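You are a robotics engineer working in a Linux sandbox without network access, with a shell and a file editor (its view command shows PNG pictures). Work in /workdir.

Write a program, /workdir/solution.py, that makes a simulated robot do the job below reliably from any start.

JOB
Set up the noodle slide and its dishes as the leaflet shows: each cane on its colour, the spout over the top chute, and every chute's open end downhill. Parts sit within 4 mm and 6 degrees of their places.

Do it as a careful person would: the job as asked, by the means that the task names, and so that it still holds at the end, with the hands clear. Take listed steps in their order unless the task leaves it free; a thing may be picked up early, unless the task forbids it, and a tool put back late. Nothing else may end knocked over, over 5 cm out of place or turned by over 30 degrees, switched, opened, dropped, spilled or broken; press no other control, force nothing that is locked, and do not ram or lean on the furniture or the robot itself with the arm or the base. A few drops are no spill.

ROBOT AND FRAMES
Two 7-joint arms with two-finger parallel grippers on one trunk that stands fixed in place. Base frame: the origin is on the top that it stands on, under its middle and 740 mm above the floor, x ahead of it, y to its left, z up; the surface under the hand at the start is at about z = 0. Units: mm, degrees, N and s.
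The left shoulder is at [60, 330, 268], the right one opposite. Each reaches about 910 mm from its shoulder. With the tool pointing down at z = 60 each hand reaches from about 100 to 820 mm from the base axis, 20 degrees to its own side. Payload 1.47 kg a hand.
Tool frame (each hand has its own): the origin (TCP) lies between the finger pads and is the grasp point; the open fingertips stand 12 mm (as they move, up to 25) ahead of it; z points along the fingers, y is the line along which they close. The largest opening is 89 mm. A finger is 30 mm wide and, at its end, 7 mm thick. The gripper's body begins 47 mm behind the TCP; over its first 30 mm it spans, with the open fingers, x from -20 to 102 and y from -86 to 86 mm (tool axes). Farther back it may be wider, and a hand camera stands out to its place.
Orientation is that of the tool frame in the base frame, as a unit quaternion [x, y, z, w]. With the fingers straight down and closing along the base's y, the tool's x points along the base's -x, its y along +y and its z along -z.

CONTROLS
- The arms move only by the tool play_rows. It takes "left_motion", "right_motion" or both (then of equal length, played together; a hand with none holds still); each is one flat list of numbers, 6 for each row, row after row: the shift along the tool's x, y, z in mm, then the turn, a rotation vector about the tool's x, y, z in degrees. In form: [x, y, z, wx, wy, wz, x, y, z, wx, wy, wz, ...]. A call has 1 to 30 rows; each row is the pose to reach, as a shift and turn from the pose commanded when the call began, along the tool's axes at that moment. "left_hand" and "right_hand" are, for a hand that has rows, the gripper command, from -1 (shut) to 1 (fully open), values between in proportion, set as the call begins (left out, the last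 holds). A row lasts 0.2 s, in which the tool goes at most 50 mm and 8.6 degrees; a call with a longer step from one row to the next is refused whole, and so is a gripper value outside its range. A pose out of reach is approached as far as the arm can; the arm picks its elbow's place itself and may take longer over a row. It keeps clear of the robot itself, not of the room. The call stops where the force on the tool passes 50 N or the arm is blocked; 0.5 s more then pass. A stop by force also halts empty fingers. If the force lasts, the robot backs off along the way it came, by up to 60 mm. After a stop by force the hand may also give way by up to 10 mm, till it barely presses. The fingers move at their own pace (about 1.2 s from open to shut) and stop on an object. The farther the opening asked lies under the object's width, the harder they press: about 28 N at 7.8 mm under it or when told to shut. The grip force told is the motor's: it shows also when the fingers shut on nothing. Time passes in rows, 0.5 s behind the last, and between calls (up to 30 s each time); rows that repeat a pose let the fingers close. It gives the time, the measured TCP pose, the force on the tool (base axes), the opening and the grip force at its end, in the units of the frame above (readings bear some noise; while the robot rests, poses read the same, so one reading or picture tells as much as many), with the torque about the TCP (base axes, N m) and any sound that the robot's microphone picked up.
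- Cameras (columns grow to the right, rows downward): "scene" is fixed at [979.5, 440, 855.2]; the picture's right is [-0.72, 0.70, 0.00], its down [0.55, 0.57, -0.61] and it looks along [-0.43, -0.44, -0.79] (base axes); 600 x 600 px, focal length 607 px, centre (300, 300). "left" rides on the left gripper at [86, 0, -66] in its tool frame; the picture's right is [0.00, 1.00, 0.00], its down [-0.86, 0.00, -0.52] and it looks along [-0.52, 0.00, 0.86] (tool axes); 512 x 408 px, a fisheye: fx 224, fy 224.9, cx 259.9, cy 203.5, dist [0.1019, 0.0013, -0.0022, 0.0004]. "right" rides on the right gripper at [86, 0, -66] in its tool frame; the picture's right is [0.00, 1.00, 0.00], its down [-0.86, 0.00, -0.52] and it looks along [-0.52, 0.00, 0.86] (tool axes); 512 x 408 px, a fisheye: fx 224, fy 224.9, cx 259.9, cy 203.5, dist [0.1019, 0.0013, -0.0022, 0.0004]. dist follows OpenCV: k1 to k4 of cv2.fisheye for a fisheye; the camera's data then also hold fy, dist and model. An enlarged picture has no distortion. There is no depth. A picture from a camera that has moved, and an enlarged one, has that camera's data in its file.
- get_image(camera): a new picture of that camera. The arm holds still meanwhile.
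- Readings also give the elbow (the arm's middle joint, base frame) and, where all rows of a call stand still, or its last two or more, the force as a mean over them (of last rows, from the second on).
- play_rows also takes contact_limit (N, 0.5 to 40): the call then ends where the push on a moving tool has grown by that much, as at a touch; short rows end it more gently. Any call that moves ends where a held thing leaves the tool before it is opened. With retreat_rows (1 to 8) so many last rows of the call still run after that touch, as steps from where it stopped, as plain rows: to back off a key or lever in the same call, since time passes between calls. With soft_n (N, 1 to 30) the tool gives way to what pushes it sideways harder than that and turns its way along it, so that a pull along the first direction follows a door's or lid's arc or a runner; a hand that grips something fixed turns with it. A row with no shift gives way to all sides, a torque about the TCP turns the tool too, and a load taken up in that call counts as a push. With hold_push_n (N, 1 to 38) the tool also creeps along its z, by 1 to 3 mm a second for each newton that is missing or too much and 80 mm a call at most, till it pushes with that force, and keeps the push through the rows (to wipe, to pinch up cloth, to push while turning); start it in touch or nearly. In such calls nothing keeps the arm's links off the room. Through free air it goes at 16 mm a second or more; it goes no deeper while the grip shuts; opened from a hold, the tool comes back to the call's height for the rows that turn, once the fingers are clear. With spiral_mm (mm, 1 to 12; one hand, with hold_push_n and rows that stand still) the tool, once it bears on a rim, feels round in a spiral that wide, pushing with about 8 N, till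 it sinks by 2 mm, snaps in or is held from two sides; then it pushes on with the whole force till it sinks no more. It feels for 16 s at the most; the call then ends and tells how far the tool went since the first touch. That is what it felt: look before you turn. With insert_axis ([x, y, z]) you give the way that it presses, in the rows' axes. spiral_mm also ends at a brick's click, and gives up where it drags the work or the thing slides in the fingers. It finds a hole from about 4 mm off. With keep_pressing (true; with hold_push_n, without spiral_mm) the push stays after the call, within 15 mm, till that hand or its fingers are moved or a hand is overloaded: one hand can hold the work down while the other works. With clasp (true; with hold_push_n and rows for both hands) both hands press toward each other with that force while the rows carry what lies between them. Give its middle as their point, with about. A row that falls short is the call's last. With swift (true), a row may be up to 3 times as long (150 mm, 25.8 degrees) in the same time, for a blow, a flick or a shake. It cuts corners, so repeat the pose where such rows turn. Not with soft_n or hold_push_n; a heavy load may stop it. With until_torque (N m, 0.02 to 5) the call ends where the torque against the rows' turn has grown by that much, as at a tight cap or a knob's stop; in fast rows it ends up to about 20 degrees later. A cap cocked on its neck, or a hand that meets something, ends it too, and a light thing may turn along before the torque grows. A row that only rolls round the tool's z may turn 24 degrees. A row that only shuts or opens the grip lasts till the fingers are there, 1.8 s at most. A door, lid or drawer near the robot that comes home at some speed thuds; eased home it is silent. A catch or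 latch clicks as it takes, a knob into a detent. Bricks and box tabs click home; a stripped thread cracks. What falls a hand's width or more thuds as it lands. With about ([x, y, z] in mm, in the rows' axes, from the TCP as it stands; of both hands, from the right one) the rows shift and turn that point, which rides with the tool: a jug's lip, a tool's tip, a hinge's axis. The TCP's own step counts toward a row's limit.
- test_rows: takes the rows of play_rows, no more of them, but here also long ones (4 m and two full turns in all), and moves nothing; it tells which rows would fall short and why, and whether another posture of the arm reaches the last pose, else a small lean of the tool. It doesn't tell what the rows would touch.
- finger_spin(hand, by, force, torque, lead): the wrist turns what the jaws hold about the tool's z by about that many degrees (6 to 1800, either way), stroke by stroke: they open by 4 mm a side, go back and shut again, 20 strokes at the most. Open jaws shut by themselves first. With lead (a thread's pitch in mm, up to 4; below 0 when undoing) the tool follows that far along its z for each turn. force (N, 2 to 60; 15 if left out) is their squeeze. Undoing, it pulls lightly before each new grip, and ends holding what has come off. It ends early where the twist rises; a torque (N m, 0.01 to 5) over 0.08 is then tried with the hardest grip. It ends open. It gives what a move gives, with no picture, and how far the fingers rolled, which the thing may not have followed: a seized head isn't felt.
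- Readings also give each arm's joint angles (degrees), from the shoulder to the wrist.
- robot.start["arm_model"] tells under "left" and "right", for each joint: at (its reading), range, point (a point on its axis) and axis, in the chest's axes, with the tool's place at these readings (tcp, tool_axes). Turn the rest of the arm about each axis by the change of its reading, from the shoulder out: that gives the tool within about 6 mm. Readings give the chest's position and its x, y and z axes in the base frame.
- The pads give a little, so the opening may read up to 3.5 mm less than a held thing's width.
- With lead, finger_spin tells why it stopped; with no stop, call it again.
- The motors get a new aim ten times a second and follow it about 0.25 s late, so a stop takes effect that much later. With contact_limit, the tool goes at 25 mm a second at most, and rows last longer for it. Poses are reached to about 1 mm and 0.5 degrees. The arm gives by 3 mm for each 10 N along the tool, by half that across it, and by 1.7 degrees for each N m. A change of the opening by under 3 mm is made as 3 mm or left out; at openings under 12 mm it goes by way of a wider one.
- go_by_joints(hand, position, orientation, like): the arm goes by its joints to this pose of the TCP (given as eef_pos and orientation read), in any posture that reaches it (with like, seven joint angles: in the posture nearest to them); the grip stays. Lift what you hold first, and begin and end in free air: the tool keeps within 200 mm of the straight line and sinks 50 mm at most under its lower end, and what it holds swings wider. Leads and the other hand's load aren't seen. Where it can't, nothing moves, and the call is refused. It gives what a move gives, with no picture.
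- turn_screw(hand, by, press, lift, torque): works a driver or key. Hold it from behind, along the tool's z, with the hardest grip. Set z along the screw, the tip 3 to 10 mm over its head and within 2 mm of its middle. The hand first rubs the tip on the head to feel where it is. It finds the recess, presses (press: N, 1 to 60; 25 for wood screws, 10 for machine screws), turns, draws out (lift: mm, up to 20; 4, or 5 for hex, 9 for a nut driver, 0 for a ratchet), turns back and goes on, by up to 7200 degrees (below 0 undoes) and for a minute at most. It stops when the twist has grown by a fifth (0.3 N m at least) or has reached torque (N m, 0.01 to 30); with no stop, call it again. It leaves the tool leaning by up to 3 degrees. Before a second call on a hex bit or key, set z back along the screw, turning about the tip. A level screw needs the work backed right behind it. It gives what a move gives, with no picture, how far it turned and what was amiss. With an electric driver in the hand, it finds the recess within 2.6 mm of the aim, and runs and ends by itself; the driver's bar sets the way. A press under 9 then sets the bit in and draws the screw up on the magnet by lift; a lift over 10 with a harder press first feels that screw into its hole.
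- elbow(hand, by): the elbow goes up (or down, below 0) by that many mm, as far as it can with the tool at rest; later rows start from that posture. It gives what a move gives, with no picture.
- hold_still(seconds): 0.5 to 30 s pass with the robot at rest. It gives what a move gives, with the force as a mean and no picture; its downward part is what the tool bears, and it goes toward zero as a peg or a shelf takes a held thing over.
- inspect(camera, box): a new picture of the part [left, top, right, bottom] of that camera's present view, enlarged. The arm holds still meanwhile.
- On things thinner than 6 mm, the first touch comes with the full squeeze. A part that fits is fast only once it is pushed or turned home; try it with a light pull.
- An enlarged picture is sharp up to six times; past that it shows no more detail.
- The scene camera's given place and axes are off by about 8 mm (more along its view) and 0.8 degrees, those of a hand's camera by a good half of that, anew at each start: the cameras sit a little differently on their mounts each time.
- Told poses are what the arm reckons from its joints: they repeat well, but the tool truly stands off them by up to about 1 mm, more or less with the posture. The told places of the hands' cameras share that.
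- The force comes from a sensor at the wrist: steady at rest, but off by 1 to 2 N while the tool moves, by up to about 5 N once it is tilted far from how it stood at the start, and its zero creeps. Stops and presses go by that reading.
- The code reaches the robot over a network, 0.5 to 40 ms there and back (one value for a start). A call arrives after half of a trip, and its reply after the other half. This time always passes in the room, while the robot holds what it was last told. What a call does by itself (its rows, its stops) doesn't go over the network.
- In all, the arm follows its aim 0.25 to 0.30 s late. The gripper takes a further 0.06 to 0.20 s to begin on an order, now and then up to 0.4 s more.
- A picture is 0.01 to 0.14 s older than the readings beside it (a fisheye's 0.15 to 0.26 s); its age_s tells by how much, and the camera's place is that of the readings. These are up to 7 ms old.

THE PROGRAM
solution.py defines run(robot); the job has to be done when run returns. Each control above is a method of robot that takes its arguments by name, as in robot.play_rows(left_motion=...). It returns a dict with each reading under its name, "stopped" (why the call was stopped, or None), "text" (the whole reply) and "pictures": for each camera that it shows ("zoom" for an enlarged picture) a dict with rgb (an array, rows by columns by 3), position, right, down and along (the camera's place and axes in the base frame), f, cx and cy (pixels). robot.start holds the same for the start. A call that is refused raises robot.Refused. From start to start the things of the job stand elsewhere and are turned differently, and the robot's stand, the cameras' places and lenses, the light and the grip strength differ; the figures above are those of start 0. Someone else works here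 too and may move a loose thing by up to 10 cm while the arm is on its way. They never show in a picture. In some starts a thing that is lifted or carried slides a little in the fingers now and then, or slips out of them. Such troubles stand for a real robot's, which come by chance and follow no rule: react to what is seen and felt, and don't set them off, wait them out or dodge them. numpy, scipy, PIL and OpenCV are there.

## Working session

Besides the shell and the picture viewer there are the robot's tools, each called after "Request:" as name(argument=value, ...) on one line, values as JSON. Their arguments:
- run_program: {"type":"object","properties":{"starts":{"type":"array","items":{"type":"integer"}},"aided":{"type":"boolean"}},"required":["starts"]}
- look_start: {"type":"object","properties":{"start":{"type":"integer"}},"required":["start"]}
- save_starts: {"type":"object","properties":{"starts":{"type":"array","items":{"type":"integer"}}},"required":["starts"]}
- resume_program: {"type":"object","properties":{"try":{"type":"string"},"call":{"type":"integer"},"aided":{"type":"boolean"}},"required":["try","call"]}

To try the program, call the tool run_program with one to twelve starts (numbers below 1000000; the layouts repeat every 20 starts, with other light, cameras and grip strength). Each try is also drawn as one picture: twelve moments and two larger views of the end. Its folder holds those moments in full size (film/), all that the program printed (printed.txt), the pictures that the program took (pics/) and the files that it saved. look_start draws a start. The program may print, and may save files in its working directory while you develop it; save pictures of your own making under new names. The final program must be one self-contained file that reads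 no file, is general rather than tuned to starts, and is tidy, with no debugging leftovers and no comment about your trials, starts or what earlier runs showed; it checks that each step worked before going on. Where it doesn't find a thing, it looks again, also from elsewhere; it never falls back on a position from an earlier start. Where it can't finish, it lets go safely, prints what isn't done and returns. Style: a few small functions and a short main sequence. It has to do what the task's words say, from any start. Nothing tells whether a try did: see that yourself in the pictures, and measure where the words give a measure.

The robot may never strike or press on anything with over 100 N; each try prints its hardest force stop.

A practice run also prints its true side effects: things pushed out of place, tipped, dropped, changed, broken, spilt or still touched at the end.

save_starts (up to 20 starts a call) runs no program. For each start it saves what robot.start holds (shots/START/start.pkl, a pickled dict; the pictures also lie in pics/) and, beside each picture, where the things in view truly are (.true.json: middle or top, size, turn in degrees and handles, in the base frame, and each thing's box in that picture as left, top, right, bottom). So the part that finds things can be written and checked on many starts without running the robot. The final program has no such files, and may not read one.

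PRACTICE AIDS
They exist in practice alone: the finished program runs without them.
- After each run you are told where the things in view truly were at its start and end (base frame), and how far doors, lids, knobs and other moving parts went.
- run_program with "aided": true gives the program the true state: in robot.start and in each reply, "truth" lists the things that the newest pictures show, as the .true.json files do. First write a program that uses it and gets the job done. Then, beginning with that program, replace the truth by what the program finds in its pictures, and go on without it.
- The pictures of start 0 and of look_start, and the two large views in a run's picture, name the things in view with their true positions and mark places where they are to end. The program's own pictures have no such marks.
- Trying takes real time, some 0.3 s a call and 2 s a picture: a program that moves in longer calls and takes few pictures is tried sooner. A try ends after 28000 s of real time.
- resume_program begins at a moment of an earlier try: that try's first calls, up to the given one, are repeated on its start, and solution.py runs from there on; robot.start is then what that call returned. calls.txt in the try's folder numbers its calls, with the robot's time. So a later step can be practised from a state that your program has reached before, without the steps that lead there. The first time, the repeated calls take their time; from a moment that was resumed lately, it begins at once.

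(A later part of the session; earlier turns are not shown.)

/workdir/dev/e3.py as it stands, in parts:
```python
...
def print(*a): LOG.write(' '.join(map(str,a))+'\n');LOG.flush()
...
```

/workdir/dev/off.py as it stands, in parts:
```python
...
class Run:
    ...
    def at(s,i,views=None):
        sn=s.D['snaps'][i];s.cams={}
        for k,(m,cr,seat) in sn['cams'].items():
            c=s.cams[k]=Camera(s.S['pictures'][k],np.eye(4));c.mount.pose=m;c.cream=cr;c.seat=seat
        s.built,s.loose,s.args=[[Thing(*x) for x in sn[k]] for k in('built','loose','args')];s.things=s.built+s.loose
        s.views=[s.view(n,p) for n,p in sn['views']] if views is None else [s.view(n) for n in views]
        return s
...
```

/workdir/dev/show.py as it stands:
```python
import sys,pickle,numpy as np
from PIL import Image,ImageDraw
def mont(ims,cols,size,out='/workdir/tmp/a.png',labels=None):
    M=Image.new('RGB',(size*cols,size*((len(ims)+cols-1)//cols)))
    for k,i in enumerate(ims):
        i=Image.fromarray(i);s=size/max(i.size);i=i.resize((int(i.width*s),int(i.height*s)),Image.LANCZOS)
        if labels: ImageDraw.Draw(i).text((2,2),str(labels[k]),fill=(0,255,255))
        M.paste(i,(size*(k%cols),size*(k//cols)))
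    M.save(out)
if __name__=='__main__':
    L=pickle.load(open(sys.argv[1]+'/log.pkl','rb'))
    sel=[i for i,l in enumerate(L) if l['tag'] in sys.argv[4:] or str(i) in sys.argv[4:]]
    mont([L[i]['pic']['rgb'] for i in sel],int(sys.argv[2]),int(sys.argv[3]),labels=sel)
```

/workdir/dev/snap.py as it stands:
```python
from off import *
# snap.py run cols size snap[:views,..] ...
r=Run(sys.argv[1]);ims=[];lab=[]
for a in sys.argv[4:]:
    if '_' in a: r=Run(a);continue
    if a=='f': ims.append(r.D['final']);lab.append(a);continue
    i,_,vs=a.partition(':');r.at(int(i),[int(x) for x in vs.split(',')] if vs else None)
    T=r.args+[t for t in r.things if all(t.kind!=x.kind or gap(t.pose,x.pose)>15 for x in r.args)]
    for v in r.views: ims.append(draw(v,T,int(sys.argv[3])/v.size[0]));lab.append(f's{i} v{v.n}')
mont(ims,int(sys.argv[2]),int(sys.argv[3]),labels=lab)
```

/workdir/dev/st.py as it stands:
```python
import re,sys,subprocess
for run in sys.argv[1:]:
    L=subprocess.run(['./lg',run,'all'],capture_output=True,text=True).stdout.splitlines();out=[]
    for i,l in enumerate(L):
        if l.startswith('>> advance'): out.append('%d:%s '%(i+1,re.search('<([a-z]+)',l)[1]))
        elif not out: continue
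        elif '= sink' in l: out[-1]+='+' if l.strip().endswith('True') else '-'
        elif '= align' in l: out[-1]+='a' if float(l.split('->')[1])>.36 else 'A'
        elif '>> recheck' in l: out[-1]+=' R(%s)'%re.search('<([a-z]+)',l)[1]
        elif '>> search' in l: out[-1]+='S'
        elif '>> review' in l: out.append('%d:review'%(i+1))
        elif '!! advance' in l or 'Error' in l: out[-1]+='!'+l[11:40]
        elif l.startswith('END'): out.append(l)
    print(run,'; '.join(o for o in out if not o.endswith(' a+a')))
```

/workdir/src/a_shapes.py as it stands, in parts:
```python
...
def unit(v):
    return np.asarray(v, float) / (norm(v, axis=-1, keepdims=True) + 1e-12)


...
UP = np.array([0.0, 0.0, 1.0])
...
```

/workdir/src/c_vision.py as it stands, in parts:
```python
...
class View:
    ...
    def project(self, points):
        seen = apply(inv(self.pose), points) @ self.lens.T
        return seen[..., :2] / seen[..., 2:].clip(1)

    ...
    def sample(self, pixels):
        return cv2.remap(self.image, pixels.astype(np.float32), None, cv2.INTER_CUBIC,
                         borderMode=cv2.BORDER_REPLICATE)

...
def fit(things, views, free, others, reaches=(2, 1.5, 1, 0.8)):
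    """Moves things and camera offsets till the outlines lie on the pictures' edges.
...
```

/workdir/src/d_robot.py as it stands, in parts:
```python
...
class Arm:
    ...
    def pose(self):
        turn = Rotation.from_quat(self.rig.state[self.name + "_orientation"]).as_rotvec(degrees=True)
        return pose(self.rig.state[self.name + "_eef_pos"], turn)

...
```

Request:
run_program(starts=[7,8,9,10,11,12,13,14], aided=true)

```text
start 7: the program ran to its end; ended at 1177 s after 706 calls; force stops 0; side effects: none; picture: runs/014_start7/film.png
truly, at the start (base frame, mm): noodle slide base middle [577.0, -67.0, 18.0], turned 96.0 degrees; basin middle [651.0, -314.0, 23.0], turned 87.0 degrees; draining basket middle [669.0, -457.0, 28.0], turned -65.0 degrees; dipping cup middle [525.0, -297.0, 29.0], turned -49.0 degrees; dipping cup middle [543.0, -368.0, 29.0], turned 87.0 degrees; ginger pot middle [552.0, -449.0, 22.0], turned 61.0 degrees; pot lid middle [423.0, -434.0, 20.0], turned -114.0 degrees; yellow banded cane middle [420.0, 157.0, 31.0], turned -128.0 degrees; yellow banded cane middle [384.0, 335.0, 25.0], turned 23.0 degrees; bamboo chute middle [675.0, 225.0, 36.0], turned 90.0 degrees; blue banded cane middle [322.0, 236.0, 48.0], turned 123.0 degrees; blue banded cane middle [475.0, 245.0, 54.0], turned 90.0 degrees; bamboo chute middle [607.0, 225.0, 36.0], turned 90.0 degrees; red banded cane middle [430.0, 285.0, 76.0], turned 90.0 degrees; red banded cane middle [475.0, 325.0, 76.0], turned 90.0 degrees; bamboo chute middle [539.0, 225.0, 36.0], turned 90.0 degrees
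truly, at the end (base frame, mm): noodle slide base middle [578.0, -68.0, 18.0], turned 96.0 degrees; basin middle [647.0, -138.0, 33.0], turned -4.0 degrees; draining basket middle [647.0, -138.0, 42.0], turned 4.0 degrees; dipping cup middle [574.0, -25.0, 39.0], turned 58.0 degrees; dipping cup middle [561.0, -97.0, 39.0], turned -19.0 degrees; ginger pot middle [562.0, -168.0, 32.0], turned -155.0 degrees; pot lid middle [563.0, -168.0, 55.0], turned 117.0 degrees; yellow banded cane middle [646.0, 18.0, 41.0], turned 36.0 degrees; yellow banded cane middle [654.0, -61.0, 41.0], turned 21.0 degrees; bamboo chute middle [650.0, -21.0, 83.0], turned -84.0 degrees; blue banded cane middle [592.0, 37.0, 64.0], turned -37.0 degrees; blue banded cane middle [512.0, 28.0, 64.0], turned -115.0 degrees; bamboo chute middle [497.0, -66.0, 173.0], turned 96.0 degrees; red banded cane middle [493.0, -27.0, 86.0], turned -56.0 degrees; red banded cane middle [501.0, -106.0, 86.0], turned 52.0 degrees; bamboo chute middle [552.0, 32.0, 128.0], turned 6.0 degrees
basket: dropped for practice
blue cane: dropped for practice
red cane: dropped for practice
The noodle slide is set up.

start 8: the program ran to its end; ended at 869 s after 512 calls; force stops 0; side effects: none; picture: runs/014_start8/film.png
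truly, at the start (base frame, mm): noodle slide base middle [549.0, -22.0, 18.0], turned -83.0 degrees; basin middle [658.0, -266.0, 23.0], turned 87.0 degrees; draining basket middle [652.0, -385.0, 28.0], turned 87.0 degrees; dipping cup middle [568.0, -231.0, 29.0], turned 154.0 degrees; dipping cup middle [550.0, -320.0, 29.0], turned 87.0 degrees; ginger pot middle [531.0, -422.0, 22.0], turned 144.0 degrees; pot lid middle [451.0, -396.0, 20.0], turned 87.0 degrees; yellow banded cane middle [436.0, 197.0, 31.0], turned 88.0 degrees; yellow banded cane middle [475.0, 215.0, 31.0], turned 90.0 degrees; bamboo chute middle [675.0, 275.0, 36.0], turned 90.0 degrees; blue banded cane middle [277.0, 297.0, 48.0], turned 47.0 degrees; blue banded cane middle [475.0, 295.0, 54.0], turned 90.0 degrees; bamboo chute middle [607.0, 275.0, 36.0], turned 90.0 degrees; red banded cane middle [430.0, 335.0, 76.0], turned 90.0 degrees; red banded cane middle [475.0, 375.0, 76.0], turned 90.0 degrees; bamboo chute middle [539.0, 275.0, 36.0], turned 90.0 degrees
truly, at the end (base frame, mm): noodle slide base middle [549.0, -22.0, 18.0], turned -83.0 degrees; basin middle [479.0, 47.0, 33.0], turned 92.0 degrees; draining basket middle [478.0, 47.0, 42.0], turned 174.0 degrees; dipping cup middle [565.0, 8.0, 39.0], turned 135.0 degrees; dipping cup middle [554.0, -64.0, 39.0], turned 22.0 degrees; ginger pot middle [563.0, 79.0, 32.0], turned -86.0 degrees; pot lid middle [669.0, -265.0, 20.0], turned 102.0 degrees; yellow banded cane middle [436.0, 197.0, 31.0], turned 88.0 degrees; yellow banded cane middle [475.0, 215.0, 31.0], turned 90.0 degrees; bamboo chute middle [675.0, 275.0, 36.0], turned 90.0 degrees; blue banded cane middle [277.0, 297.0, 48.0], turned 47.0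 degrees; blue banded cane middle [475.0, 295.0, 54.0], turned 90.0 degrees; bamboo chute middle [607.0, 275.0, 36.0], turned 90.0 degrees; red banded cane middle [430.0, 335.0, 76.0], turned 90.0 degrees; red banded cane middle [475.0, 375.0, 76.0], turned 90.0 degrees; bamboo chute middle [539.0, 275.0, 36.0], turned 90.0 degrees
basket: dropped for practice
cup: dropped for practice
lid: dropped for practice
lid: no hand can take it
lid: no hand can take it
lid: no hand can take it
lid: no hand can take it
lid: no hand can take it
lid: no hand can take it
lid: no hand can take it
lid: no hand can take it
lid: no hand can take it
lid: no hand can take it
lid: no hand can take it
Not done: lid, yellow cane, yellow cane, chute, blue cane, blue cane, chute, red cane, red cane, chute, white cane, spout

start 9: the program ran to its end; ended at 1704 s after 846 calls; force stops 0; side effects: none; picture: runs/014_start9/film.png
truly, at the start (base frame, mm): noodle slide base middle [566.0, -59.0, 18.0], turned 92.0 degrees; basin middle [656.0, -300.0, 23.0], turned -14.0 degrees; draining basket middle [646.0, -443.0, 28.0], turned -106.0 degrees; dipping cup middle [524.0, -306.0, 29.0], turned -86.0 degrees; dipping cup middle [533.0, -371.0, 29.0], turned 85.0 degrees; ginger pot middle [552.0, -446.0, 22.0], turned -50.0 degrees; pot lid middle [431.0, -442.0, 20.0], turned 85.0 degrees; yellow banded cane middle [331.0, 236.0, 25.0], turned -138.0 degrees; yellow banded cane middle [488.0, 136.0, 31.0], turned -175.0 degrees; bamboo chute middle [670.0, 238.0, 36.0], turned 93.0 degrees; blue banded cane middle [407.0, 240.0, 54.0], turned 141.0 degrees; blue banded cane middle [479.0, 230.0, 54.0], turned 119.0 degrees; bamboo chute middle [602.0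, 235.0, 36.0], turned 93.0 degrees; red banded cane middle [423.0, 287.0, 76.0], turned 93.0 degrees; red banded cane middle [466.0, 329.0, 76.0], turned 93.0 degrees; bamboo chute middle [534.0, 232.0, 36.0], turned 93.0 degrees
truly, at the end (base frame, mm): noodle slide base middle [566.0, -59.0, 18.0], turned 92.0 degrees; basin middle [630.0, -134.0, 33.0], turned -173.0 degrees; draining basket middle [629.0, -135.0, 42.0], turned 143.0 degrees; dipping cup middle [547.0, -87.0, 39.0], turned 134.0 degrees; dipping cup middle [565.0, -16.0, 39.0], turned 142.0 degrees; ginger pot middle [542.0, -157.0, 32.0], turned 50.0 degrees; pot lid middle [542.0, -157.0, 55.0], turned 32.0 degrees; yellow banded cane middle [643.0, -58.0, 41.0], turned -20.0 degrees; yellow banded cane middle [641.0, 22.0, 41.0], turned 32.0 degrees; bamboo chute middle [642.0, -18.0, 83.0], turned -88.0 degrees; blue banded cane middle [588.0, 44.0, 64.0], turned 74.0 degrees; blue banded cane middle [508.0, 41.0, 64.0], turned -25.0 degrees; bamboo chute middle [555.0, 107.0, 82.0], turned 97.0 degrees; red banded cane middle [485.0, -11.0, 86.0], turned -4.0 degrees; red banded cane middle [487.0, -91.0, 86.0], turned -43.0 degrees; bamboo chute middle [548.0, 41.0, 128.0], turned 2.0 degrees
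basin: dropped for practice
pot: dropped for practice
chute: dropped for practice
chute: the fingers did not get hold of it
chute: no hand can take it
chute: no hand can take it
chute: no hand can take it
chute: no hand can take it
chute: no hand can take it
chute: no hand can take it
chute: no hand can take it
chute: no hand can take it
chute: no hand can take it
chute: no hand can take it
chute: no hand can take it
Not done: chute, white cane, spout

start 10: the program ran to its end; ended at 1171 s after 729 calls; force stops 0; side effects: none; picture: runs/014_start10/film.png
truly, at the start (base frame, mm): noodle slide base middle [555.0, -34.0, 18.0], turned -177.0 degrees; basin middle [587.0, -251.0, 23.0], turned 92.0 degrees; draining basket middle [619.0, -397.0, 28.0], turned 148.0 degrees; dipping cup middle [482.0, -235.0, 29.0], turned 92.0 degrees; dipping cup middle [485.0, -315.0, 29.0], turned 92.0 degrees; ginger pot middle [469.0, -410.0, 22.0], turned 41.0 degrees; pot lid middle [321.0, -384.0, 15.0], turned -41.0 degrees; yellow banded cane middle [361.0, 229.0, 31.0], turned 22.0 degrees; yellow banded cane middle [502.0, 168.0, 31.0], turned 70.0 degrees; bamboo chute middle [625.0, 275.0, 36.0], turned 90.0 degrees; blue banded cane middle [259.0, 333.0, 48.0], turned 112.0 degrees; blue banded cane middle [439.0, 322.0, 54.0], turned -75.0 degrees; bamboo chute middle [557.0, 275.0, 36.0], turned 90.0 degrees; red banded cane middle [380.0, 335.0, 76.0], turned 90.0 degrees; red banded cane middle [425.0, 375.0, 76.0], turned 90.0 degrees; bamboo chute middle [497.0, 317.0, 35.0], turned 92.0 degrees
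truly, at the end (base frame, mm): noodle slide base middle [555.0, -34.0, 18.0], turned -177.0 degrees; basin middle [630.0, 30.0, 33.0], turned 32.0 degrees; draining basket middle [630.0, 31.0, 42.0], turned 127.0 degrees; dipping cup middle [584.0, -53.0, 39.0], turned -165.0 degrees; dipping cup middle [514.0, -36.0, 39.0], turned 180.0 degrees; ginger pot middle [655.0, -56.0, 32.0], turned -168.0 degrees; pot lid middle [320.0, -383.0, 15.0], turned -38.0 degrees; yellow banded cane middle [361.0, 229.0, 31.0], turned 22.0 degrees; yellow banded cane middle [502.0, 168.0, 31.0], turned 70.0 degrees; bamboo chute middle [625.0, 275.0, 36.0], turned 90.0 degrees; blue banded cane middle [259.0, 333.0, 48.0], turned 112.0 degrees; blue banded cane middle [439.0, 322.0, 54.0], turned -75.0 degrees; bamboo chute middle [557.0, 275.0, 36.0], turned 90.0 degrees; red banded cane middle [380.0, 335.0, 76.0], turned 90.0 degrees; red banded cane middle [425.0, 375.0, 76.0], turned 90.0 degrees; bamboo chute middle [497.0, 317.0, 35.0], turned 92.0 degrees
Not done: lid, yellow cane, yellow cane, chute, blue cane, blue cane, chute, red cane, red cane, chute, white cane, spout

start 11: the program ran to its end; ended at 1453 s after 867 calls; force stops 0; side effects: none; picture: runs/014_start11/film.png
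truly, at the start (base frame, mm): noodle slide base middle [614.0, -20.0, 18.0], turned 86.0 degrees; basin middle [650.0, -255.0, 23.0], turned 90.0 degrees; draining basket middle [642.0, -407.0, 28.0], turned -79.0 degrees; dipping cup middle [525.0, -217.0, 29.0], turned 173.0 degrees; dipping cup middle [545.0, -315.0, 29.0], turned 90.0 degrees; ginger pot middle [541.0, -370.0, 22.0], turned -89.0 degrees; pot lid middle [450.0, -395.0, 20.0], turned 90.0 degrees; yellow banded cane middle [379.0, 252.0, 25.0], turned -62.0 degrees; yellow banded cane middle [475.0, 215.0, 31.0], turned 90.0 degrees; bamboo chute middle [675.0, 275.0, 36.0], turned 90.0 degrees; blue banded cane middle [421.0, 189.0, 54.0], turned 158.0 degrees; blue banded cane middle [470.0, 334.0, 54.0], turned 98.0 degrees; bamboo chute middle [607.0, 275.0, 36.0], turned 90.0 degrees; red banded cane middle [430.0, 335.0, 76.0], turned 90.0 degrees; red banded cane middle [475.0, 375.0, 76.0], turned 90.0 degrees; bamboo chute middle [539.0, 275.0, 36.0], turned 90.0 degrees
truly, at the end (base frame, mm): noodle slide base middle [614.0, -20.0, 18.0], turned 86.0 degrees; basin middle [669.0, -101.0, 33.0], turned 142.0 degrees; draining basket middle [669.0, -101.0, 42.0], turned 9.0 degrees; dipping cup middle [591.0, -46.0, 39.0], turned -41.0 degrees; dipping cup middle [616.0, 22.0, 39.0], turned -154.0 degrees; ginger pot middle [580.0, -115.0, 32.0], turned 55.0 degrees; pot lid middle [580.0, -115.0, 55.0], turned 32.0 degrees; yellow banded cane middle [691.0, -27.0, 41.0], turned 117.0 degrees; yellow banded cane middle [697.0, 52.0, 41.0], turned -44.0 degrees; bamboo chute middle [607.0, 83.0, 128.0], turned -5.0 degrees; blue banded cane middle [566.0, 86.0, 64.0], turned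 25.0 degrees; blue banded cane middle [646.0, 80.0, 64.0], turned 149.0 degrees; bamboo chute middle [637.0, 293.0, 21.0], turned 86.0 degrees; red banded cane middle [537.0, 36.0, 86.0], turned -102.0 degrees; red banded cane middle [532.0, -44.0, 86.0], turned 71.0 degrees; bamboo chute middle [694.0, 13.0, 83.0], turned -94.0 degrees
yellow cane: the left hand has no clear way
blue cane: dropped for practice
blue cane: dropped for practice
chute: it slipped out of the fingers
red cane: dropped for practice
red cane: dropped for practice
chute: no hand can take it
chute: no hand can take it
chute: no hand can take it
chute: no hand can take it
chute: no hand can take it
chute: no hand can take it
chute: no hand can take it
chute: no hand can take it
chute: no hand can take it
chute: no hand can take it
chute: no hand can take it
chute: no hand can take it
Not done: chute, white cane, spout

start 12: the program ran to its end; ended at 1390 s after 851 calls; force stops 0; side effects: none; picture: runs/014_start12/film.png
truly, at the start (base frame, mm): noodle slide base middle [558.0, -19.0, 18.0], turned 94.0 degrees; basin middle [650.0, -255.0, 23.0], turned 90.0 degrees; draining basket middle [678.0, -398.0, 28.0], turned 18.0 degrees; dipping cup middle [514.0, -222.0, 29.0], turned 67.0 degrees; dipping cup middle [539.0, -336.0, 29.0], turned -9.0 degrees; ginger pot middle [521.0, -416.0, 22.0], turned -106.0 degrees; pot lid middle [450.0, -395.0, 20.0], turned 90.0 degrees; yellow banded cane middle [430.0, 175.0, 31.0], turned 90.0 degrees; yellow banded cane middle [475.0, 215.0, 31.0], turned 90.0 degrees; bamboo chute middle [675.0, 275.0, 36.0], turned 90.0 degrees; blue banded cane middle [319.0, 293.0, 48.0], turned -84.0 degrees; blue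 banded cane middle [475.0, 295.0, 54.0], turned 90.0 degrees; bamboo chute middle [607.0, 275.0, 36.0], turned 90.0 degrees; red banded cane middle [430.0, 335.0, 76.0], turned 90.0 degrees; red banded cane middle [475.0, 375.0, 76.0], turned 90.0 degrees; bamboo chute middle [539.0, 275.0, 36.0], turned 90.0 degrees
truly, at the end (base frame, mm): noodle slide base middle [559.0, -19.0, 18.0], turned 94.0 degrees; basin middle [624.0, -92.0, 33.0], turned 61.0 degrees; draining basket middle [626.0, -92.0, 42.0], turned 73.0 degrees; dipping cup middle [541.0, -48.0, 39.0], turned -2.0 degrees; dipping cup middle [556.0, 23.0, 39.0], turned 4.0 degrees; ginger pot middle [538.0, -118.0, 32.0], turned -159.0 degrees; pot lid middle [538.0, -118.0, 55.0], turned 91.0 degrees; yellow banded cane middle [630.0, 64.0, 41.0], turned -74.0 degrees; yellow banded cane middle [636.0, -16.0, 41.0], turned 28.0 degrees; bamboo chute middle [633.0, 24.0, 83.0], turned -86.0 degrees; blue banded cane middle [577.0, 85.0, 64.0], turned 109.0 degrees; blue banded cane middle [497.0, 80.0, 64.0], turned 152.0 degrees; bamboo chute middle [478.0, -14.0, 173.0], turned 94.0 degrees; red banded cane middle [475.0, 26.0, 86.0], turned 121.0 degrees; red banded cane middle [481.0, -54.0, 86.0], turned 75.0 degrees; bamboo chute middle [537.0, 82.0, 128.0], turned 4.0 degrees
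basin: the fingers did not get hold of it
basket: dropped for practice
red cane: it slipped out of the fingers
The noodle slide is set up.

start 13: the program ran to its end; ended at 1648 s after 826 calls; force stops 0; side effects: none; picture: runs/014_start13/film.png
truly, at the start (base frame, mm): noodle slide base middle [508.0, -73.0, 18.0], turned -85.0 degrees; basin middle [622.0, -319.0, 23.0], turned 1.0 degrees; draining basket middle [600.0, -425.0, 28.0], turned 90.0 degrees; dipping cup middle [509.0, -277.0, 29.0], turned -136.0 degrees; dipping cup middle [495.0, -365.0, 29.0], turned 90.0 degrees; ginger pot middle [457.0, -429.0, 22.0], turned -86.0 degrees; pot lid middle [400.0, -445.0, 20.0], turned 90.0 degrees; yellow banded cane middle [291.0, 185.0, 25.0], turned 82.0 degrees; yellow banded cane middle [372.0, 364.0, 25.0], turned -18.0 degrees; bamboo chute middle [631.0, 226.0, 36.0], turned 90.0 degrees; blue banded cane middle [372.0, 131.0, 54.0], turned 91.0 degrees; blue banded cane middle [434.0, 211.0, 54.0], turned 146.0 degrees; bamboo chute middle [564.0, 266.0, 35.0], turned -80.0 degrees; red banded cane middle [386.0, 284.0, 76.0], turned 90.0 degrees; red banded cane middle [430.0, 324.0, 76.0], turned 90.0 degrees; bamboo chute middle [495.0, 225.0, 36.0], turned 90.0 degrees
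truly, at the end (base frame, mm): noodle slide base middle [508.0, -73.0, 18.0], turned -85.0 degrees; basin middle [441.0, -1.0, 33.0], turned 137.0 degrees; draining basket middle [441.0, -2.0, 42.0], turned 162.0 degrees; dipping cup middle [526.0, -43.0, 40.0], turned 140.0 degrees; dipping cup middle [516.0, -110.0, 45.0], turned -146.0 degrees; ginger pot middle [527.0, 28.0, 32.0], turned -26.0 degrees; pot lid middle [527.0, 28.0, 55.0], turned 2.0 degrees; yellow banded cane middle [432.0, -77.0, 41.0], turned 138.0 degrees; yellow banded cane middle [438.0, -157.0, 41.0], turned -39.0 degrees; bamboo chute middle [589.0, -75.0, 173.0], turned -85.0 degrees; blue banded cane middle [572.0, -170.0, 64.0], turned 56.0 degrees; blue banded cane middle [492.0, -176.0, 64.0], turned -19.0 degrees; bamboo chute middle [435.0, -117.0, 83.0], turned 95.0 degrees; red banded cane middle [592.0, -115.0, 86.0], turned 136.0 degrees; red banded cane middle [585.0, -36.0, 86.0], turned 38.0 degrees; bamboo chute middle [532.0, -173.0, 128.0], turned -175.0 degrees
cup: the fingers did not get hold of it
blue cane: dropped for practice
blue cane: dropped for practice
spout: dropped for practice
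cup: no hand can take it
cup: no hand can take it
cup: no hand can take it
cup: no hand can take it
cup: no hand can take it
cup: no hand can take it
cup: no hand can take it
cup: no hand can take it
cup: no hand can take it
cup: no hand can take it
Not done: cup

start 14: the program ran to its end; ended at 1807 s after 1014 calls; force stops 0; side effects: none; picture: runs/014_start14/film.png
truly, at the start (base frame, mm): noodle slide base middle [586.0, -13.0, 18.0], turned 89.0 degrees; basin middle [650.0, -255.0, 23.0], turned 90.0 degrees; draining basket middle [651.0, -386.0, 28.0], turned -17.0 degrees; dipping cup middle [545.0, -235.0, 29.0], turned 90.0 degrees; dipping cup middle [542.0, -329.0, 29.0], turned 153.0 degrees; ginger pot middle [511.0, -394.0, 22.0], turned 88.0 degrees; pot lid middle [417.0, -390.0, 20.0], turned -33.0 degrees; yellow banded cane middle [361.0, 323.0, 25.0], turned -70.0 degrees; yellow banded cane middle [481.0, 216.0, 31.0], turned 90.0 degrees; bamboo chute middle [681.0, 277.0, 36.0], turned 90.0 degrees; blue banded cane middle [418.0, 185.0, 54.0], turned 177.0 degrees; blue banded cane middle [484.0, 259.0, 54.0], turned 60.0 degrees; bamboo chute middle [613.0, 277.0, 36.0], turned 90.0 degrees; red banded cane middle [436.0, 336.0, 76.0], turned 90.0 degrees; red banded cane middle [480.0, 376.0, 76.0], turned 90.0 degrees; bamboo chute middle [545.0, 277.0, 36.0], turned 90.0 degrees
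truly, at the end (base frame, mm): noodle slide base middle [586.0, -13.0, 18.0], turned 89.0 degrees; basin middle [646.0, -90.0, 33.0], turned -108.0 degrees; draining basket middle [647.0, -91.0, 42.0], turned -44.0 degrees; dipping cup middle [588.0, 30.0, 39.0], turned 146.0 degrees; dipping cup middle [566.0, -40.0, 39.0], turned 82.0 degrees; ginger pot middle [558.0, -110.0, 32.0], turned -133.0 degrees; pot lid middle [559.0, -110.0, 55.0], turned -27.0 degrees; yellow banded cane middle [663.0, -16.0, 41.0], turned 103.0 degrees; yellow banded cane middle [664.0, 64.0, 41.0], turned 33.0 degrees; bamboo chute middle [664.0, 24.0, 83.0], turned -91.0 degrees; blue banded cane middle [613.0, 89.0, 64.0], turned 149.0 degrees; blue banded cane middle [533.0, 90.0, 64.0], turned 84.0 degrees; bamboo chute middle [573.0, 89.0, 128.0], turned -1.0 degrees; red banded cane middle [506.0, -42.0, 86.0], turned -156.0 degrees; red banded cane middle [507.0, 38.0, 86.0], turned 56.0 degrees; bamboo chute middle [507.0, -2.0, 173.0], turned 89.0 degrees
basket: dropped for practice
basket: it was not where it had been seen
cup: dropped for practice
yellow cane: it was not where it had been seen
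yellow cane: dropped for practice
spout: dropped for practice
spout: the right hand has no clear way
The noodle slide is set up.
```

```bash
cd /workdir; ./py dev/st.py 014_start{7,8,9,10,11,12,13,14} | sed -E 's/( [0-9]+:[a-z]+ !no hand can take it;)( [0-9]+:[a-z]+ !no hand can take it;)+/\1../g; s/!DROP[^!]*!dropped for practice/DROP/g'; ./py dev/snap.py 014_start7 4 400 f 014_start8 f 014_start9 f 014_start10 f 014_start11 f 014_start12 f 014_start13 f 014_start14 f
```

```text
014_start7 135:basket DROPS; 386:blue DROPS; 530:red DROPS; 558:red aa+a; 671:review; END real 1976.54
014_start8 120:basket DROPS; 162:basket a+a R(basket); 225:cup DROPS; 315:pot aa+a; 345:lid DROPSSS; 447:lid !no hand can take it;.. END real 1467.11
014_start9 101:basin DROPS; 247:pot DROPS; 434:blue aa+a; 550:chute DROP R(chute)SSSSSSS; 721:chute  R(chute)!the fingers did not get hold S; 775:chute !no hand can take it;.. END real 3114.08
014_start10 206:cup aa+a; 265:lid a+a R(spout); 302:lid a+a R(spout); 340:lid a+a R(spout); 378:lid a+a R(spout); 413:lid aa+a R(spout); 449:lid a+a R(spout); 485:lid a-+a R(spout); 528:lid a+a R(spout); 567:lid a+a R(spout); 607:lid a+a R(spout); 640:lid a+a R(spout); 677:lid a--+a R(spout); END real 1916.16
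014_start11 100:basin a+a R(spout)S; 334:yellow  R(yellow)!the left hand has no clear wa; 422:blue DROPS; 489:blue DROPS; 544:chute !it slipped out of the fingersS; 616:red DROPS; 658:red a+a R(red); 725:red DROPS; 795:chute !no hand can take it;.. END real 2361.45
014_start12 136:basin  R(basin)!the fingers did not get hold S; 202:basket DROPS; 398:yellow aa+a; 424:chute aa+a; 541:red !it slipped out of the fingersS; 639:chute aa+a; 668:white aa-------a-+a; 733:spout aaaaa+a; 770:review R(spout); 822:review; END real 2247.10
014_start13 181:cup aaaaa+a R(cup); 226:cup  R(cup)!the fingers did not get hold ; 399:blue DROPS; 439:blue aa+a; 468:blue DROPS; 620:chute a-+a; 684:spout DROPS; 759:review R(cup); 787:cup !no hand can take it;.. END real 3754.32
014_start14 140:basket DROPS; 184:basket aa+a R(basket); 223:basket  R(basket)!it was not where it had been S; 274:cup DROPS; 416:yellow  R(yellow)!it was not where it had been ; 443:yellow DROPS; 486:yellow a+a R(yellow); 559:yellow aa+a; 589:chute a---+a; 658:blue aa+a; 824:spout DROPSSSS; 901:spout  R(spout)!the right hand has no clear w; 964:review; END real 2906.41
```

View /workdir/tmp/a.png

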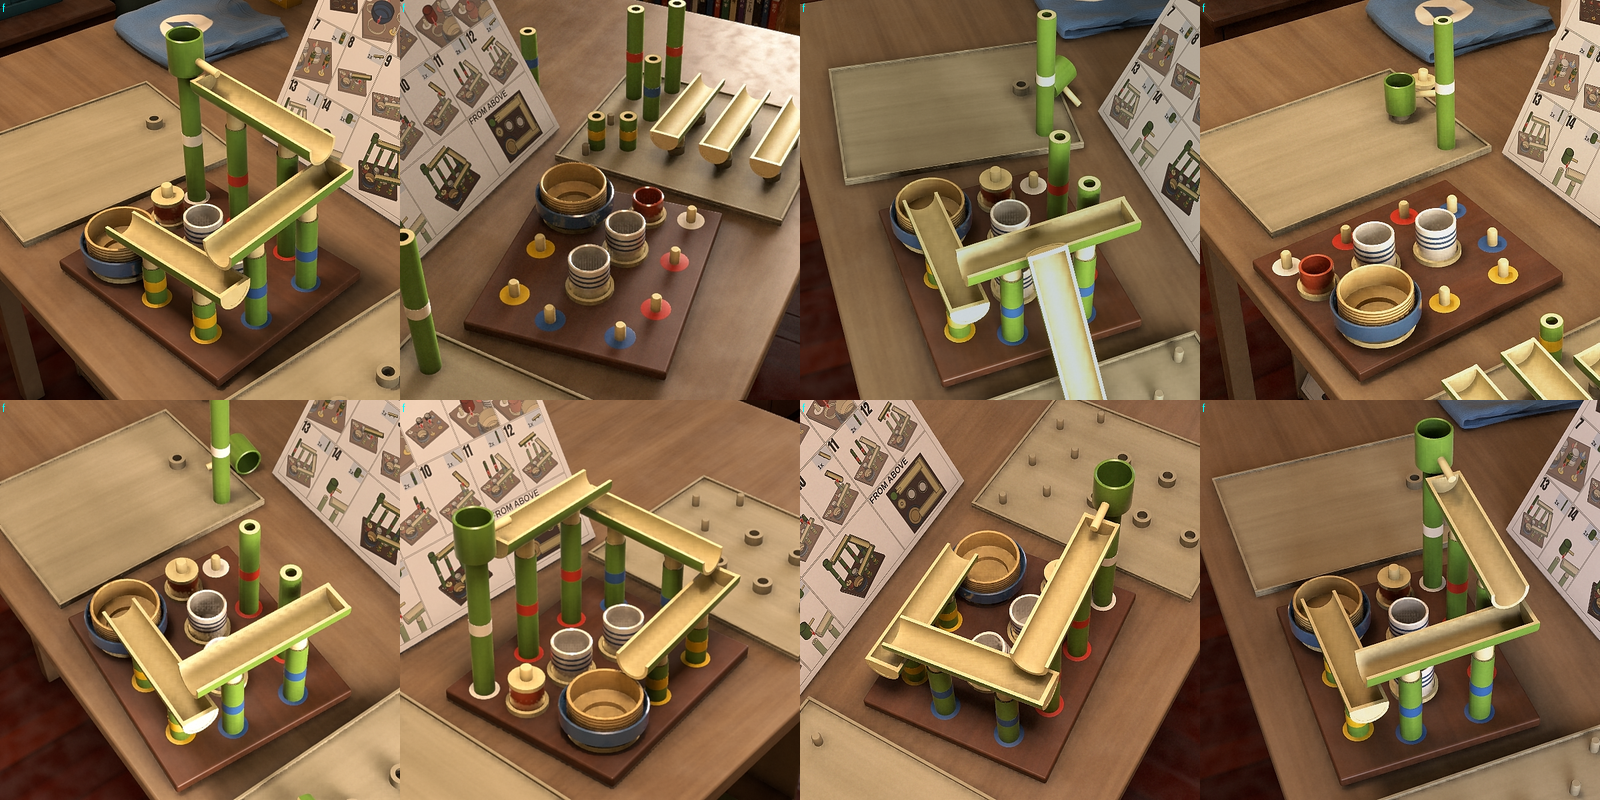

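```bash
cd /workdir && ./lq 014_start13 181 262; ./lq 014_start12 668 712 | grep -v sink;  ./lq 014_start12 733 821 | grep spout
```

```text
>> advance s52 call 185 <cup 
 PLAN right <cup [494.8 -365.1 5.9 0.2 0.1 -81.4] te[0.1 0.1 0.2]> w 46/68 seatc 0 src [495 -365 46.2 -0.2 -0.1 -84.7] roll 260 dst [511.7 -114.5 56.3 -0 -0 40.2] roll 165
 = pin_down s55-56 <cup [494.1 -364.6 2.7 0.1 -0.4 -81.1] te[0.9 -0.2 3.4]> v57,v58 3 -> 0.88
 = pin_down s57-58 <cup [494.5 -365.7 5.9 0.2 -0.6 -79.5] te[0.4 1 0.3]> v59 3 -> 0.88
 = align s59-60 <cup [512.5 -113.5 23.7 1.4 0.1 41.1] te[-0 -0.5 13.7]> v60,v61 3 -> 0.52
 = align s61-62 <cup [517.7 -112.2 22.9 -7.7 -4 41.4] te[-3.7 -1.2 25.9]> v62,v63 6 -> 0.41
 = align s63-64 <cup [502.4 -124.3 52.7 17.4 17.9 36.6] te[1.6 2.1 13]> v64,v65 9 -> 0.44
 = align s65-66 <cup [509.1 -116.9 38.7 0.8 1.3 32.2] te[1.5 2.4 -3.2]> v66,v67 3 -> 0.72
 = align s67-68 <cup [508.5 -117.2 34.1 1.2 0.4 35] te[4 4.1 -3.7]> v68,v69 3 -> 0.69
 = sink True
 = align s71-72 <cup [513.3 -113.3 19.8 0.9 0.7 36.4] te[2.3 3 -5.4]> v70,v71 -> 0.80
>> recheck s73 call 219 <cup [512.1 -114.5 17.6 0.3 -0.1 34.9] te[3.8 4.5 -3.5]>
 = pin_down s75-76 <cup [511 -114.2 19.6 0.7 0.4 35.3] te[4.7 4.1 -5.4]> v72,v73,v74 -> 0.69
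 + <cup [511 -114.2 19.6 0.7 0.4 35.3] te[4.7 4.1 -5.4]> loose
 = base s78 v75 moved [0.02, 0.01, 0.01] 0.82 0.52 0.89 0.86
>> advance s79 call 234 <cup 
 PLAN right <cup [511 -114.2 19.6 0.7 0.4 35.3] te[4.7 4.1 -5.4]> w 46/68 seatc 0 src [511.5 -114 59.9 -0.7 -0.4 60.2] roll 145 dst [511.7 -114.5 56.3 -0 -0 73.1] roll 132
 = pin_down s82-83 <cup [511.5 -114.5 16.7 0.8 1.2 31.8] te[4.2 4 -2.3]> v78,v79 3 -> 0.61
 = pin_down s84-85 <cup [516.4 -108.5 19 0.3 0.6 34.9] te[-0.5 -1.7 -4.7]> v80 3 -> 0.52
>> recheck s86 call 244 <cup [511 -114.2 19.6 0.7 0.4 35.3] te[4.7 4.1 -5.4]>
 = pin_down s88-89 <cup [510.9 -113.7 18.5 0.6 1 36] te[4.9 3.3 -4.1]> v81,v82,v83 -> 0.66
 + <cup [510.9 -113.7 18.5 0.6 1 36] te[4.9 3.3 -4.1]> BUILT [-0.2 1.1 2.5 1.1 0.4 -0]
!! advance the fingers did not get hold of it
 = base s91 v84 moved [0.01, -0.07, 0.04] 0.81 0.52 0.90 0.85 0.73
>> advance s92 call 259 <pot 
 PLAN right <pot [456.9 -429.1 5.6 -0.1 -0.1 -91.9] te[0.1 0.1 0.4]> w 38/60 seatc 0 src [456.9 -429.1 45 0.1 0.1 -10.9] roll 177 dst [526.2 27.3 55.3 0 -0 48.7] roll 169
 = pin_down s95-96 <pot [457.4 -429.4 6 0.5 -0.3 -92.7] te[-0.5 0.4 0.1]> v87,v88 3 -> 0.76
>> advance s284 call 693 <white cane 
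 PLAN right <white cane [439.9 -228.9 6.5 -0.1 -0.1 -86.1] > w 24/46 seatc 0 src [439.6 -229.3 173.1 0.1 0.1 -75.5] roll 270 dst [486.3 -130.9 182.6 -0 0 100.6] roll 104
 = pin_down s287-288 <white cane [440.8 -230.2 7 -0.3 0.1 -86.3] > v237,v238 3 -> 0.67
 = pin_down s289-290 <white cane [441.6 -232.3 7.5 -0.3 -0.1 -87.1] > v239 3 -> 0.56
 = align s291-292 <white cane [487.3 -131.5 43.4 -0.2 0.7 91.3] > v240,v241 3 -> 0.80
 = align s293-294 <white cane [486.7 -130.6 48.2 -0.2 -0 92.5] > v242,v243 6 -> 0.81
>> advance s318 call 752 <spout 
 PLAN right <spout [366.2 -321.5 20.4 6.7 -56.9 -172.7] > w 42/64 seatc 0 src [367.7 -377.5 40.6 4.4 43.9 113.4] roll 40 dst [505.7 -132.7 240.3 -36.7 3.5 -5.4] roll 215
 = pin_down s321-322 <spout [365.7 -321.5 20.1 5.6 -57 -174.4] > v250,v251 3 -> 0.79
 = pin_down s323-324 <spout [366.7 -320.6 19 5.6 -57 -175.3] > v252 3 -> 0.82
 = align s325-326 <spout [485.6 -129.8 208.2 -1.5 -0.1 89.9] > v253,v254 3 -> 0.63
 = align s327-328 <spout [485.9 -131.1 209 3.9 0.1 90.7] > v255,v256 6 -> 0.62
 = align s329-330 <spout [485.8 -129.8 207.5 0 -0.9 89.6] > v257,v258 9 -> 0.60
 = align s331-332 <spout [486.8 -130.7 208.9 -0.1 -0.4 90] > v259,v260 3 -> 0.62
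 = align s333-334 <spout [487.9 -131.4 206.6 -1.5 -1 93.6] > v261,v262 3 -> 0.62
 = align s337-338 <spout [486.7 -130.5 184.2 -0 0.2 93.6] > v263,v264 -> 0.64
 + <spout [486.7 -130.5 184.2 -0 0.2 93.6] > BUILT [0.4 -0.5 0.2 0.2 0 -0.1]
 = pin_down s355-356 <spout [486.3 -130.8 183.6 0.2 0.1 113] > v266,v267,v268,v269 -> 0.67
>> recheck s357 call 803 <spout [486.3 -130.9 184 0 -0 93.7] >
 = pin_down s359-360 <spout [485.8 -130.2 183.3 0.1 0.3 113.7] > v270,v271,v272 -> 0.66
 + <spout [485.8 -130.2 183.3 0.1 0.3 113.7] > loose
>> advance s362 call 812 <spout 
 PLAN right <spout [485.8 -130.2 183.3 0.1 0.3 113.7] > w 42/64 seatc 0 src [485.9 -129.9 236.1 -0.1 -0.3 88.5] roll 117 dst [486.3 -130.9 236.8 -0 0 68.6] roll 136
 = pin_down s365-366 <spout [486.2 -130.3 183.7 0.1 0.1 112.9] > v273,v274 3 -> 0.71
 = pin_down s367-368 <spout [486.4 -131.3 182.7 0.3 0.3 113.3] > v275 3 -> 0.82
 = align s369-370 <spout [485.7 -131.7 208.2 0.4 0.4 94.2] > v276,v277 3 -> 0.76
 = align s373-374 <spout [486.4 -131.2 185.4 0.6 0.8 92.8] > v278,v279 -> 0.76
 + <spout [486.4 -131.2 185.4 0.6 0.8 92.8] > BUILT [-0.4 -0.1 1.4 0.8 -0.7 -0.9]
```

```bash
cd /workdir && ./py dev/snap.py 014_start13 5 320 60 68 72 76 89:81;  ./lg 014_start13 181 226 300 | grep -o 'tilt [0-9]*' | tr '\n' ' '
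```

```text
tilt 3 tilt 3 tilt 0 tilt 0 tilt 0 tilt 0 tilt 2 tilt 7 tilt 19 tilt 20 tilt 20 tilt 19 tilt 19 tilt 19 tilt 19 tilt 19 tilt 19 tilt 19 
```

View /workdir/tmp/a.png

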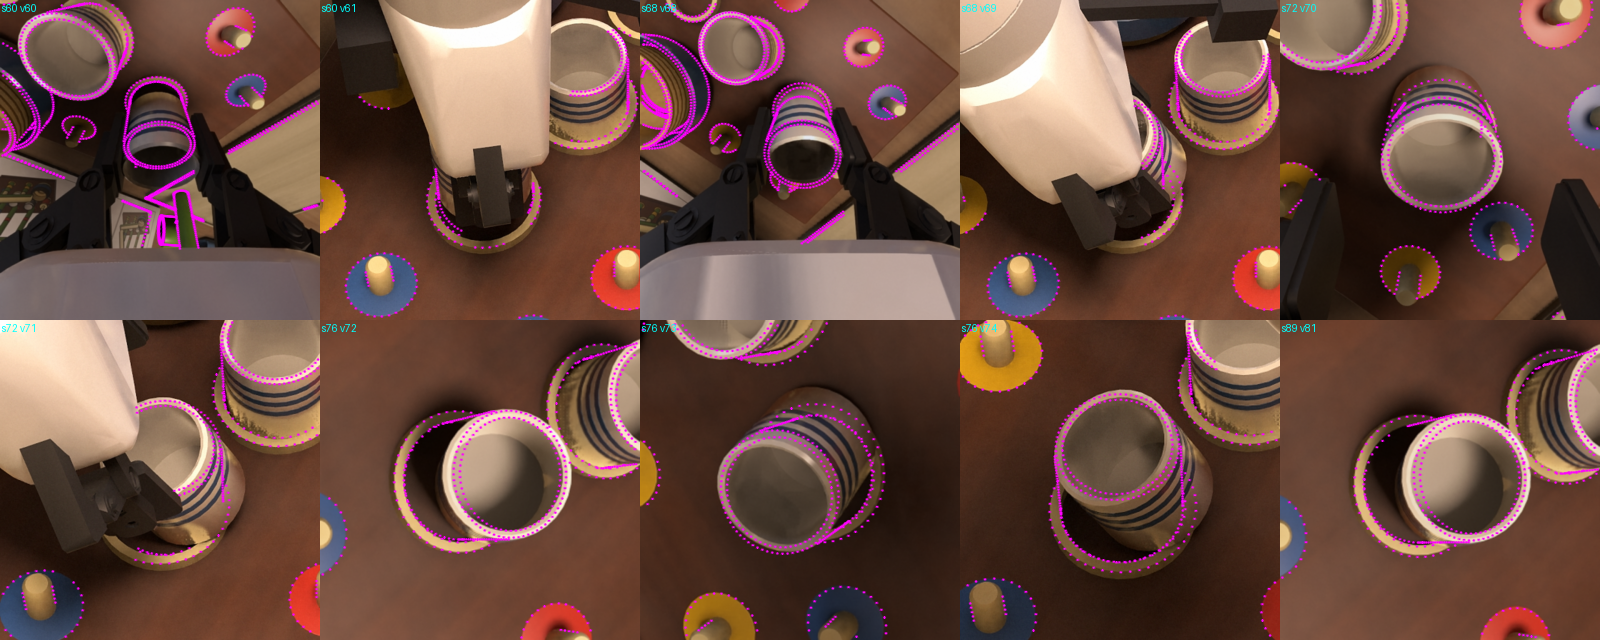

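```bash
cd /workdir && ./lq 014_start12 678 728 1 | grep 'cl \|align' | cut -c1-120; ./lq 014_start11 334 362 1 | cut -c1-130 | head -12; ./lq 014_start8 345 449 | grep '+ <\|DROP'; ./lq 014_start10 1 345 | grep '<spout\|<lid' | grep '+ <\|PLAN';  ./lq 014_start11 544 800 | grep '<chute' | grep '+ <\|PLAN'; ./py - <<'E'
from off import *
r=Run('014_start13');r.at(60);v=r.views[1];c=[t for t in r.built if t.kind=='cup'][0];fit([c],r.views,{c:(2,2,.1,.1,.1,.1)},r.things)
d=unit((v.eye-c.middle)*(1,1,0));z=np.arange(0,46,.5);p=c.pose[:3,3]+23*d+z[:,None]*UP
print(c.pose[:3,3],dict(zip(z.tolist()[24:],np.int32(v.sample(v.project(p)[None])[0,24:,0]).tolist())))
E
```

```text
 703 1160.80 r 11 cl [439.5 -230.1 174 0.5 -0.1 -75.4] F [-0.4 -1.2 1.6] w 45.9 
 709 1176.10 r 5 cl [486.1 -131.6 213.8 -0.3 -0 100.6] F [-0.6 -0.7 0.4] w 22.1 
 = align s291-292 <white cane [487.3 -131.5 43.4 -0.2 0.7 91.3] > v240,v241 3 -> 0.80
 = align s293-294 <white cane [486.7 -130.6 48.2 -0.2 -0 92.5] > v242,v243 6 -> 0.81
 716 1183.40 r 22 cl [485.1 -132.9 208.6 -0.4 0.6 100.5] F [-1.3 -0.6 1.3] w 22.1 stopped in row 5 touch
 719 1187.00 r 22 cl [487 -133.1 208.7 -0.1 0.7 100.6] F [-0.3 -0.5 1] w 22.1 stopped in row 6 touch
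 722 1190.40 r 22 cl [484.5 -131.9 208.9 -0.5 0.4 100.5] F [-0.7 -0.9 1.3] w 22.1 stopped in row 5 touch
 725 1193.90 r 22 cl [485 -134.5 208.4 -0.2 0.8 100.5] F [-0.6 -0.7 1.5] w 22.1 stopped in row 5 touch
 728 1197.30 r 22 cl [487.1 -131.2 208.7 -0.6 0.4 100.5] F [-0.8 -1.1 1.2] w 22.1 stopped in row 5 touch
 731 1200.70 r 22 cl [483.4 -133.1 208.7 -0.2 0.6 100.5] F [-0.9 -0.5 1.4] w 22.1 stopped in row 5 touch
 734 1204.10 r 22 cl [486.6 -133.5 208.7 -1 0.7 100.5] F [-0.8 -0.9 1.4] w 22.1 stopped in row 5 touch
 = align s309-310 <white cane [485 -130.9 47.4 0.2 0.2 91] > v244,v245 3 -> 0.80
 740 1210.60 r 22 cl [486.6 -133.5 208.6 0.2 0.9 100.5] F [-0.8 -0.7 1.4] w 22.1 stopped in row 6 touch
 743 1216.80 r 22 cl [488.2 -133.8 188.5 -0.1 0.8 100.6] F [-1.7 -1 1.5] w 22.1 stopped in row 19 touch
 = align s315-316 <white cane [487.7 -131.8 18 -0.4 0.3 92.1] > v246,v247 -> 0.79
>> advance s126 call 347 <yellow cane 
 PLAN left <yellow cane [379 251.4 -0.1 -0.2 -0.3 -89.9] te[0.1 0.7 0.2]> w 24/46 seatc 0 src [381.8 250 48.2 -9 3.9 -21.3] roll 1
 350 630.70 l 6 [389.2 246.5 95.8 -9 4 -21.5] F [0 0.2 -1.2] w 46.4 
 = pin_down s129-130 <yellow cane [379.2 251.4 -0.2 -0.3 0.1 -90] te[-0.1 0.5 0.2]> v117,v118 3 -> 0.84
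 353 632.40 l 2 [389.9 247.5 95.6 -9.3 3.6 -20.9] F [0.1 0.1 -1.3] w 46.4 
 354 635.10 l 11 cl [381.8 250.4 48 -8.8 3.3 -21.6] F [0.1 0.4 -1.2] w 46.4 
 = pin_down s131-132 <yellow cane [380.1 251.7 -0.3 -0.2 -0.1 -90.1] te[-1 0.3 0.4]> v119 3 -> 0.72
 356 637.00 l 1 left_hand [382 250.4 48.1 -8.8 3.3 -21.6] F [0.1 0.2 -1.1] w 24.0 
 357 638.50 l 5 [381.6 250.4 72.3 -8.8 3.3 -21.5] F [0.1 0.4 -1.4] w 24.0 
>> put_back s133 call 357 PLAN left <yellow cane [379 251.4 -0.1 -0.2 -0.3 -89.9] te[0.1 0.7 0.2]> w 24/46 seatc 0 src [381.8 250 
 358 641.20 l 10 [381.2 249.9 71.8 -8.8 4 -21.5] F [0.2 0.3 -1.2] w 24.0 
 359 644.80 l 15 cl [381.7 249.9 48.3 -8.8 4 -21.5] F [0.3 0.4 -0.6] w 24.0 stopped in row 15 touch
!! advance DROP <lid [470.1 -318.2 208.3 -0.2 -0.2 -82.1] te[-19 -77.7 -202.3]>
 + <lid [659.8 -264.5 28.3 42.5 -1.7 69] te[-0.8 -0.1 -13.7]> loose
 + <lid [321.6 -381.6 3.1 -0.2 0.4 -91.6] te[-0.5 -2.5 -4]> loose
 + <spout [374.1 -295.2 6.9 -22.7 -26.3 -173.6] > loose
 PLAN right <spout [374.1 -295.2 6.9 -22.7 -26.3 -173.6] > w 42/64 seatc 0 src [356.9 -318.3 57.7 -8.3 5 37.6] roll 142 dst [398.3 -327 64.8 -36.8 0.3 -0.4] roll 181
 + <spout [389.9 -327.3 4.9 0.7 -0.4 158.9] > loose
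 PLAN right <spout [389.9 -327.3 4.9 0.7 -0.4 158.9] > w 42/64 seatc 0 src [392 -328.2 57.5 -10.2 3.4 -17.5] roll 196 dst [391.5 -327.3 59.7 -9.6 2.6 -15.4] roll 195
 + <spout [391.1 -325.4 5.8 0 -0.4 159.5] > loose
 PLAN right <spout [391.1 -325.4 5.8 0 -0.4 159.5] > w 42/64 seatc 0 src [392 -327 58.5 -6 8.3 -53.3] roll 229 dst [391.5 -327.3 59.7 -9.6 2.6 -15.4] roll 195
 PLAN left <chute [607.9 274.8 8 -0.4 0.2 90.2] te[-0.7 0.7 -0.8]> w 40/50 seatc 0 src [607.5 275 63.1 0.4 -0.2 90.2] roll 276 dst [606.6 82.9 154.1 0 -0 -4.2] roll 200
 + <chute [608 293.5 16 56 -3.5 86.5] te[-0.3 1.8 -12.4]> loose
 PLAN left <chute [675.2 274.7 8.3 0.1 0.3 90.1] te[-0.2 0.7 -1.1]> w 40/62 seatc 0 src [675.3 275 73.4 -0.1 -0.3 -89.9] roll 95 dst [606.6 82.9 164.1 0 -0 175.8] roll 20
 + <chute [607.2 83.6 98.1 -0.4 -0.7 -4.6] te[0.5 -0.2 1.2]> BUILT [0.6 0.7 -0.9 -0.3 -0.8 -0.4]
[525.38 -42.78  16.12] {12.0: 170, 12.5: 169, 13.0: 169, 13.5: 169, 14.0: 168, 14.5: 168, 15.0: 169, 15.5: 168, 16.0: 167, 16.5: 168, 17.0: 169, 17.5: 169, 18.0: 168, 18.5: 163, 19.0: 158, 19.5: 155, 20.0: 151, 20.5: 147, 21.0: 139, 21.5: 113, 22.0: 70, 22.5: 51, 23.0: 49, 23.5: 48, 24.0: 47, 24.5: 53, 25.0: 80, 25.5: 120, 26.0: 136, 26.5: 134, 27.0: 132, 27.5: 133, 28.0: 134, 28.5: 121, 29.0: 87, 29.5: 55, 30.0: 45, 30.5: 47, 31.0: 47, 31.5: 49, 32.0: 70, 32.5: 108, 33.0: 134, 33.5: 140, 34.0: 140, 34.5: 142, 35.0: 145, 35.5: 139, 36.0: 109, 36.5: 69, 37.0: 52, 37.5: 51, 38.0: 51, 38.5: 50, 39.0: 62, 39.5: 103, 40.0: 145, 40.5: 158, 41.0: 157, 41.5: 156, 42.0: 155, 42.5: 152, 43.0: 151, 43.5: 153, 44.0: 154, 44.5: 157, 45.0: 159, 45.5: 158}
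```

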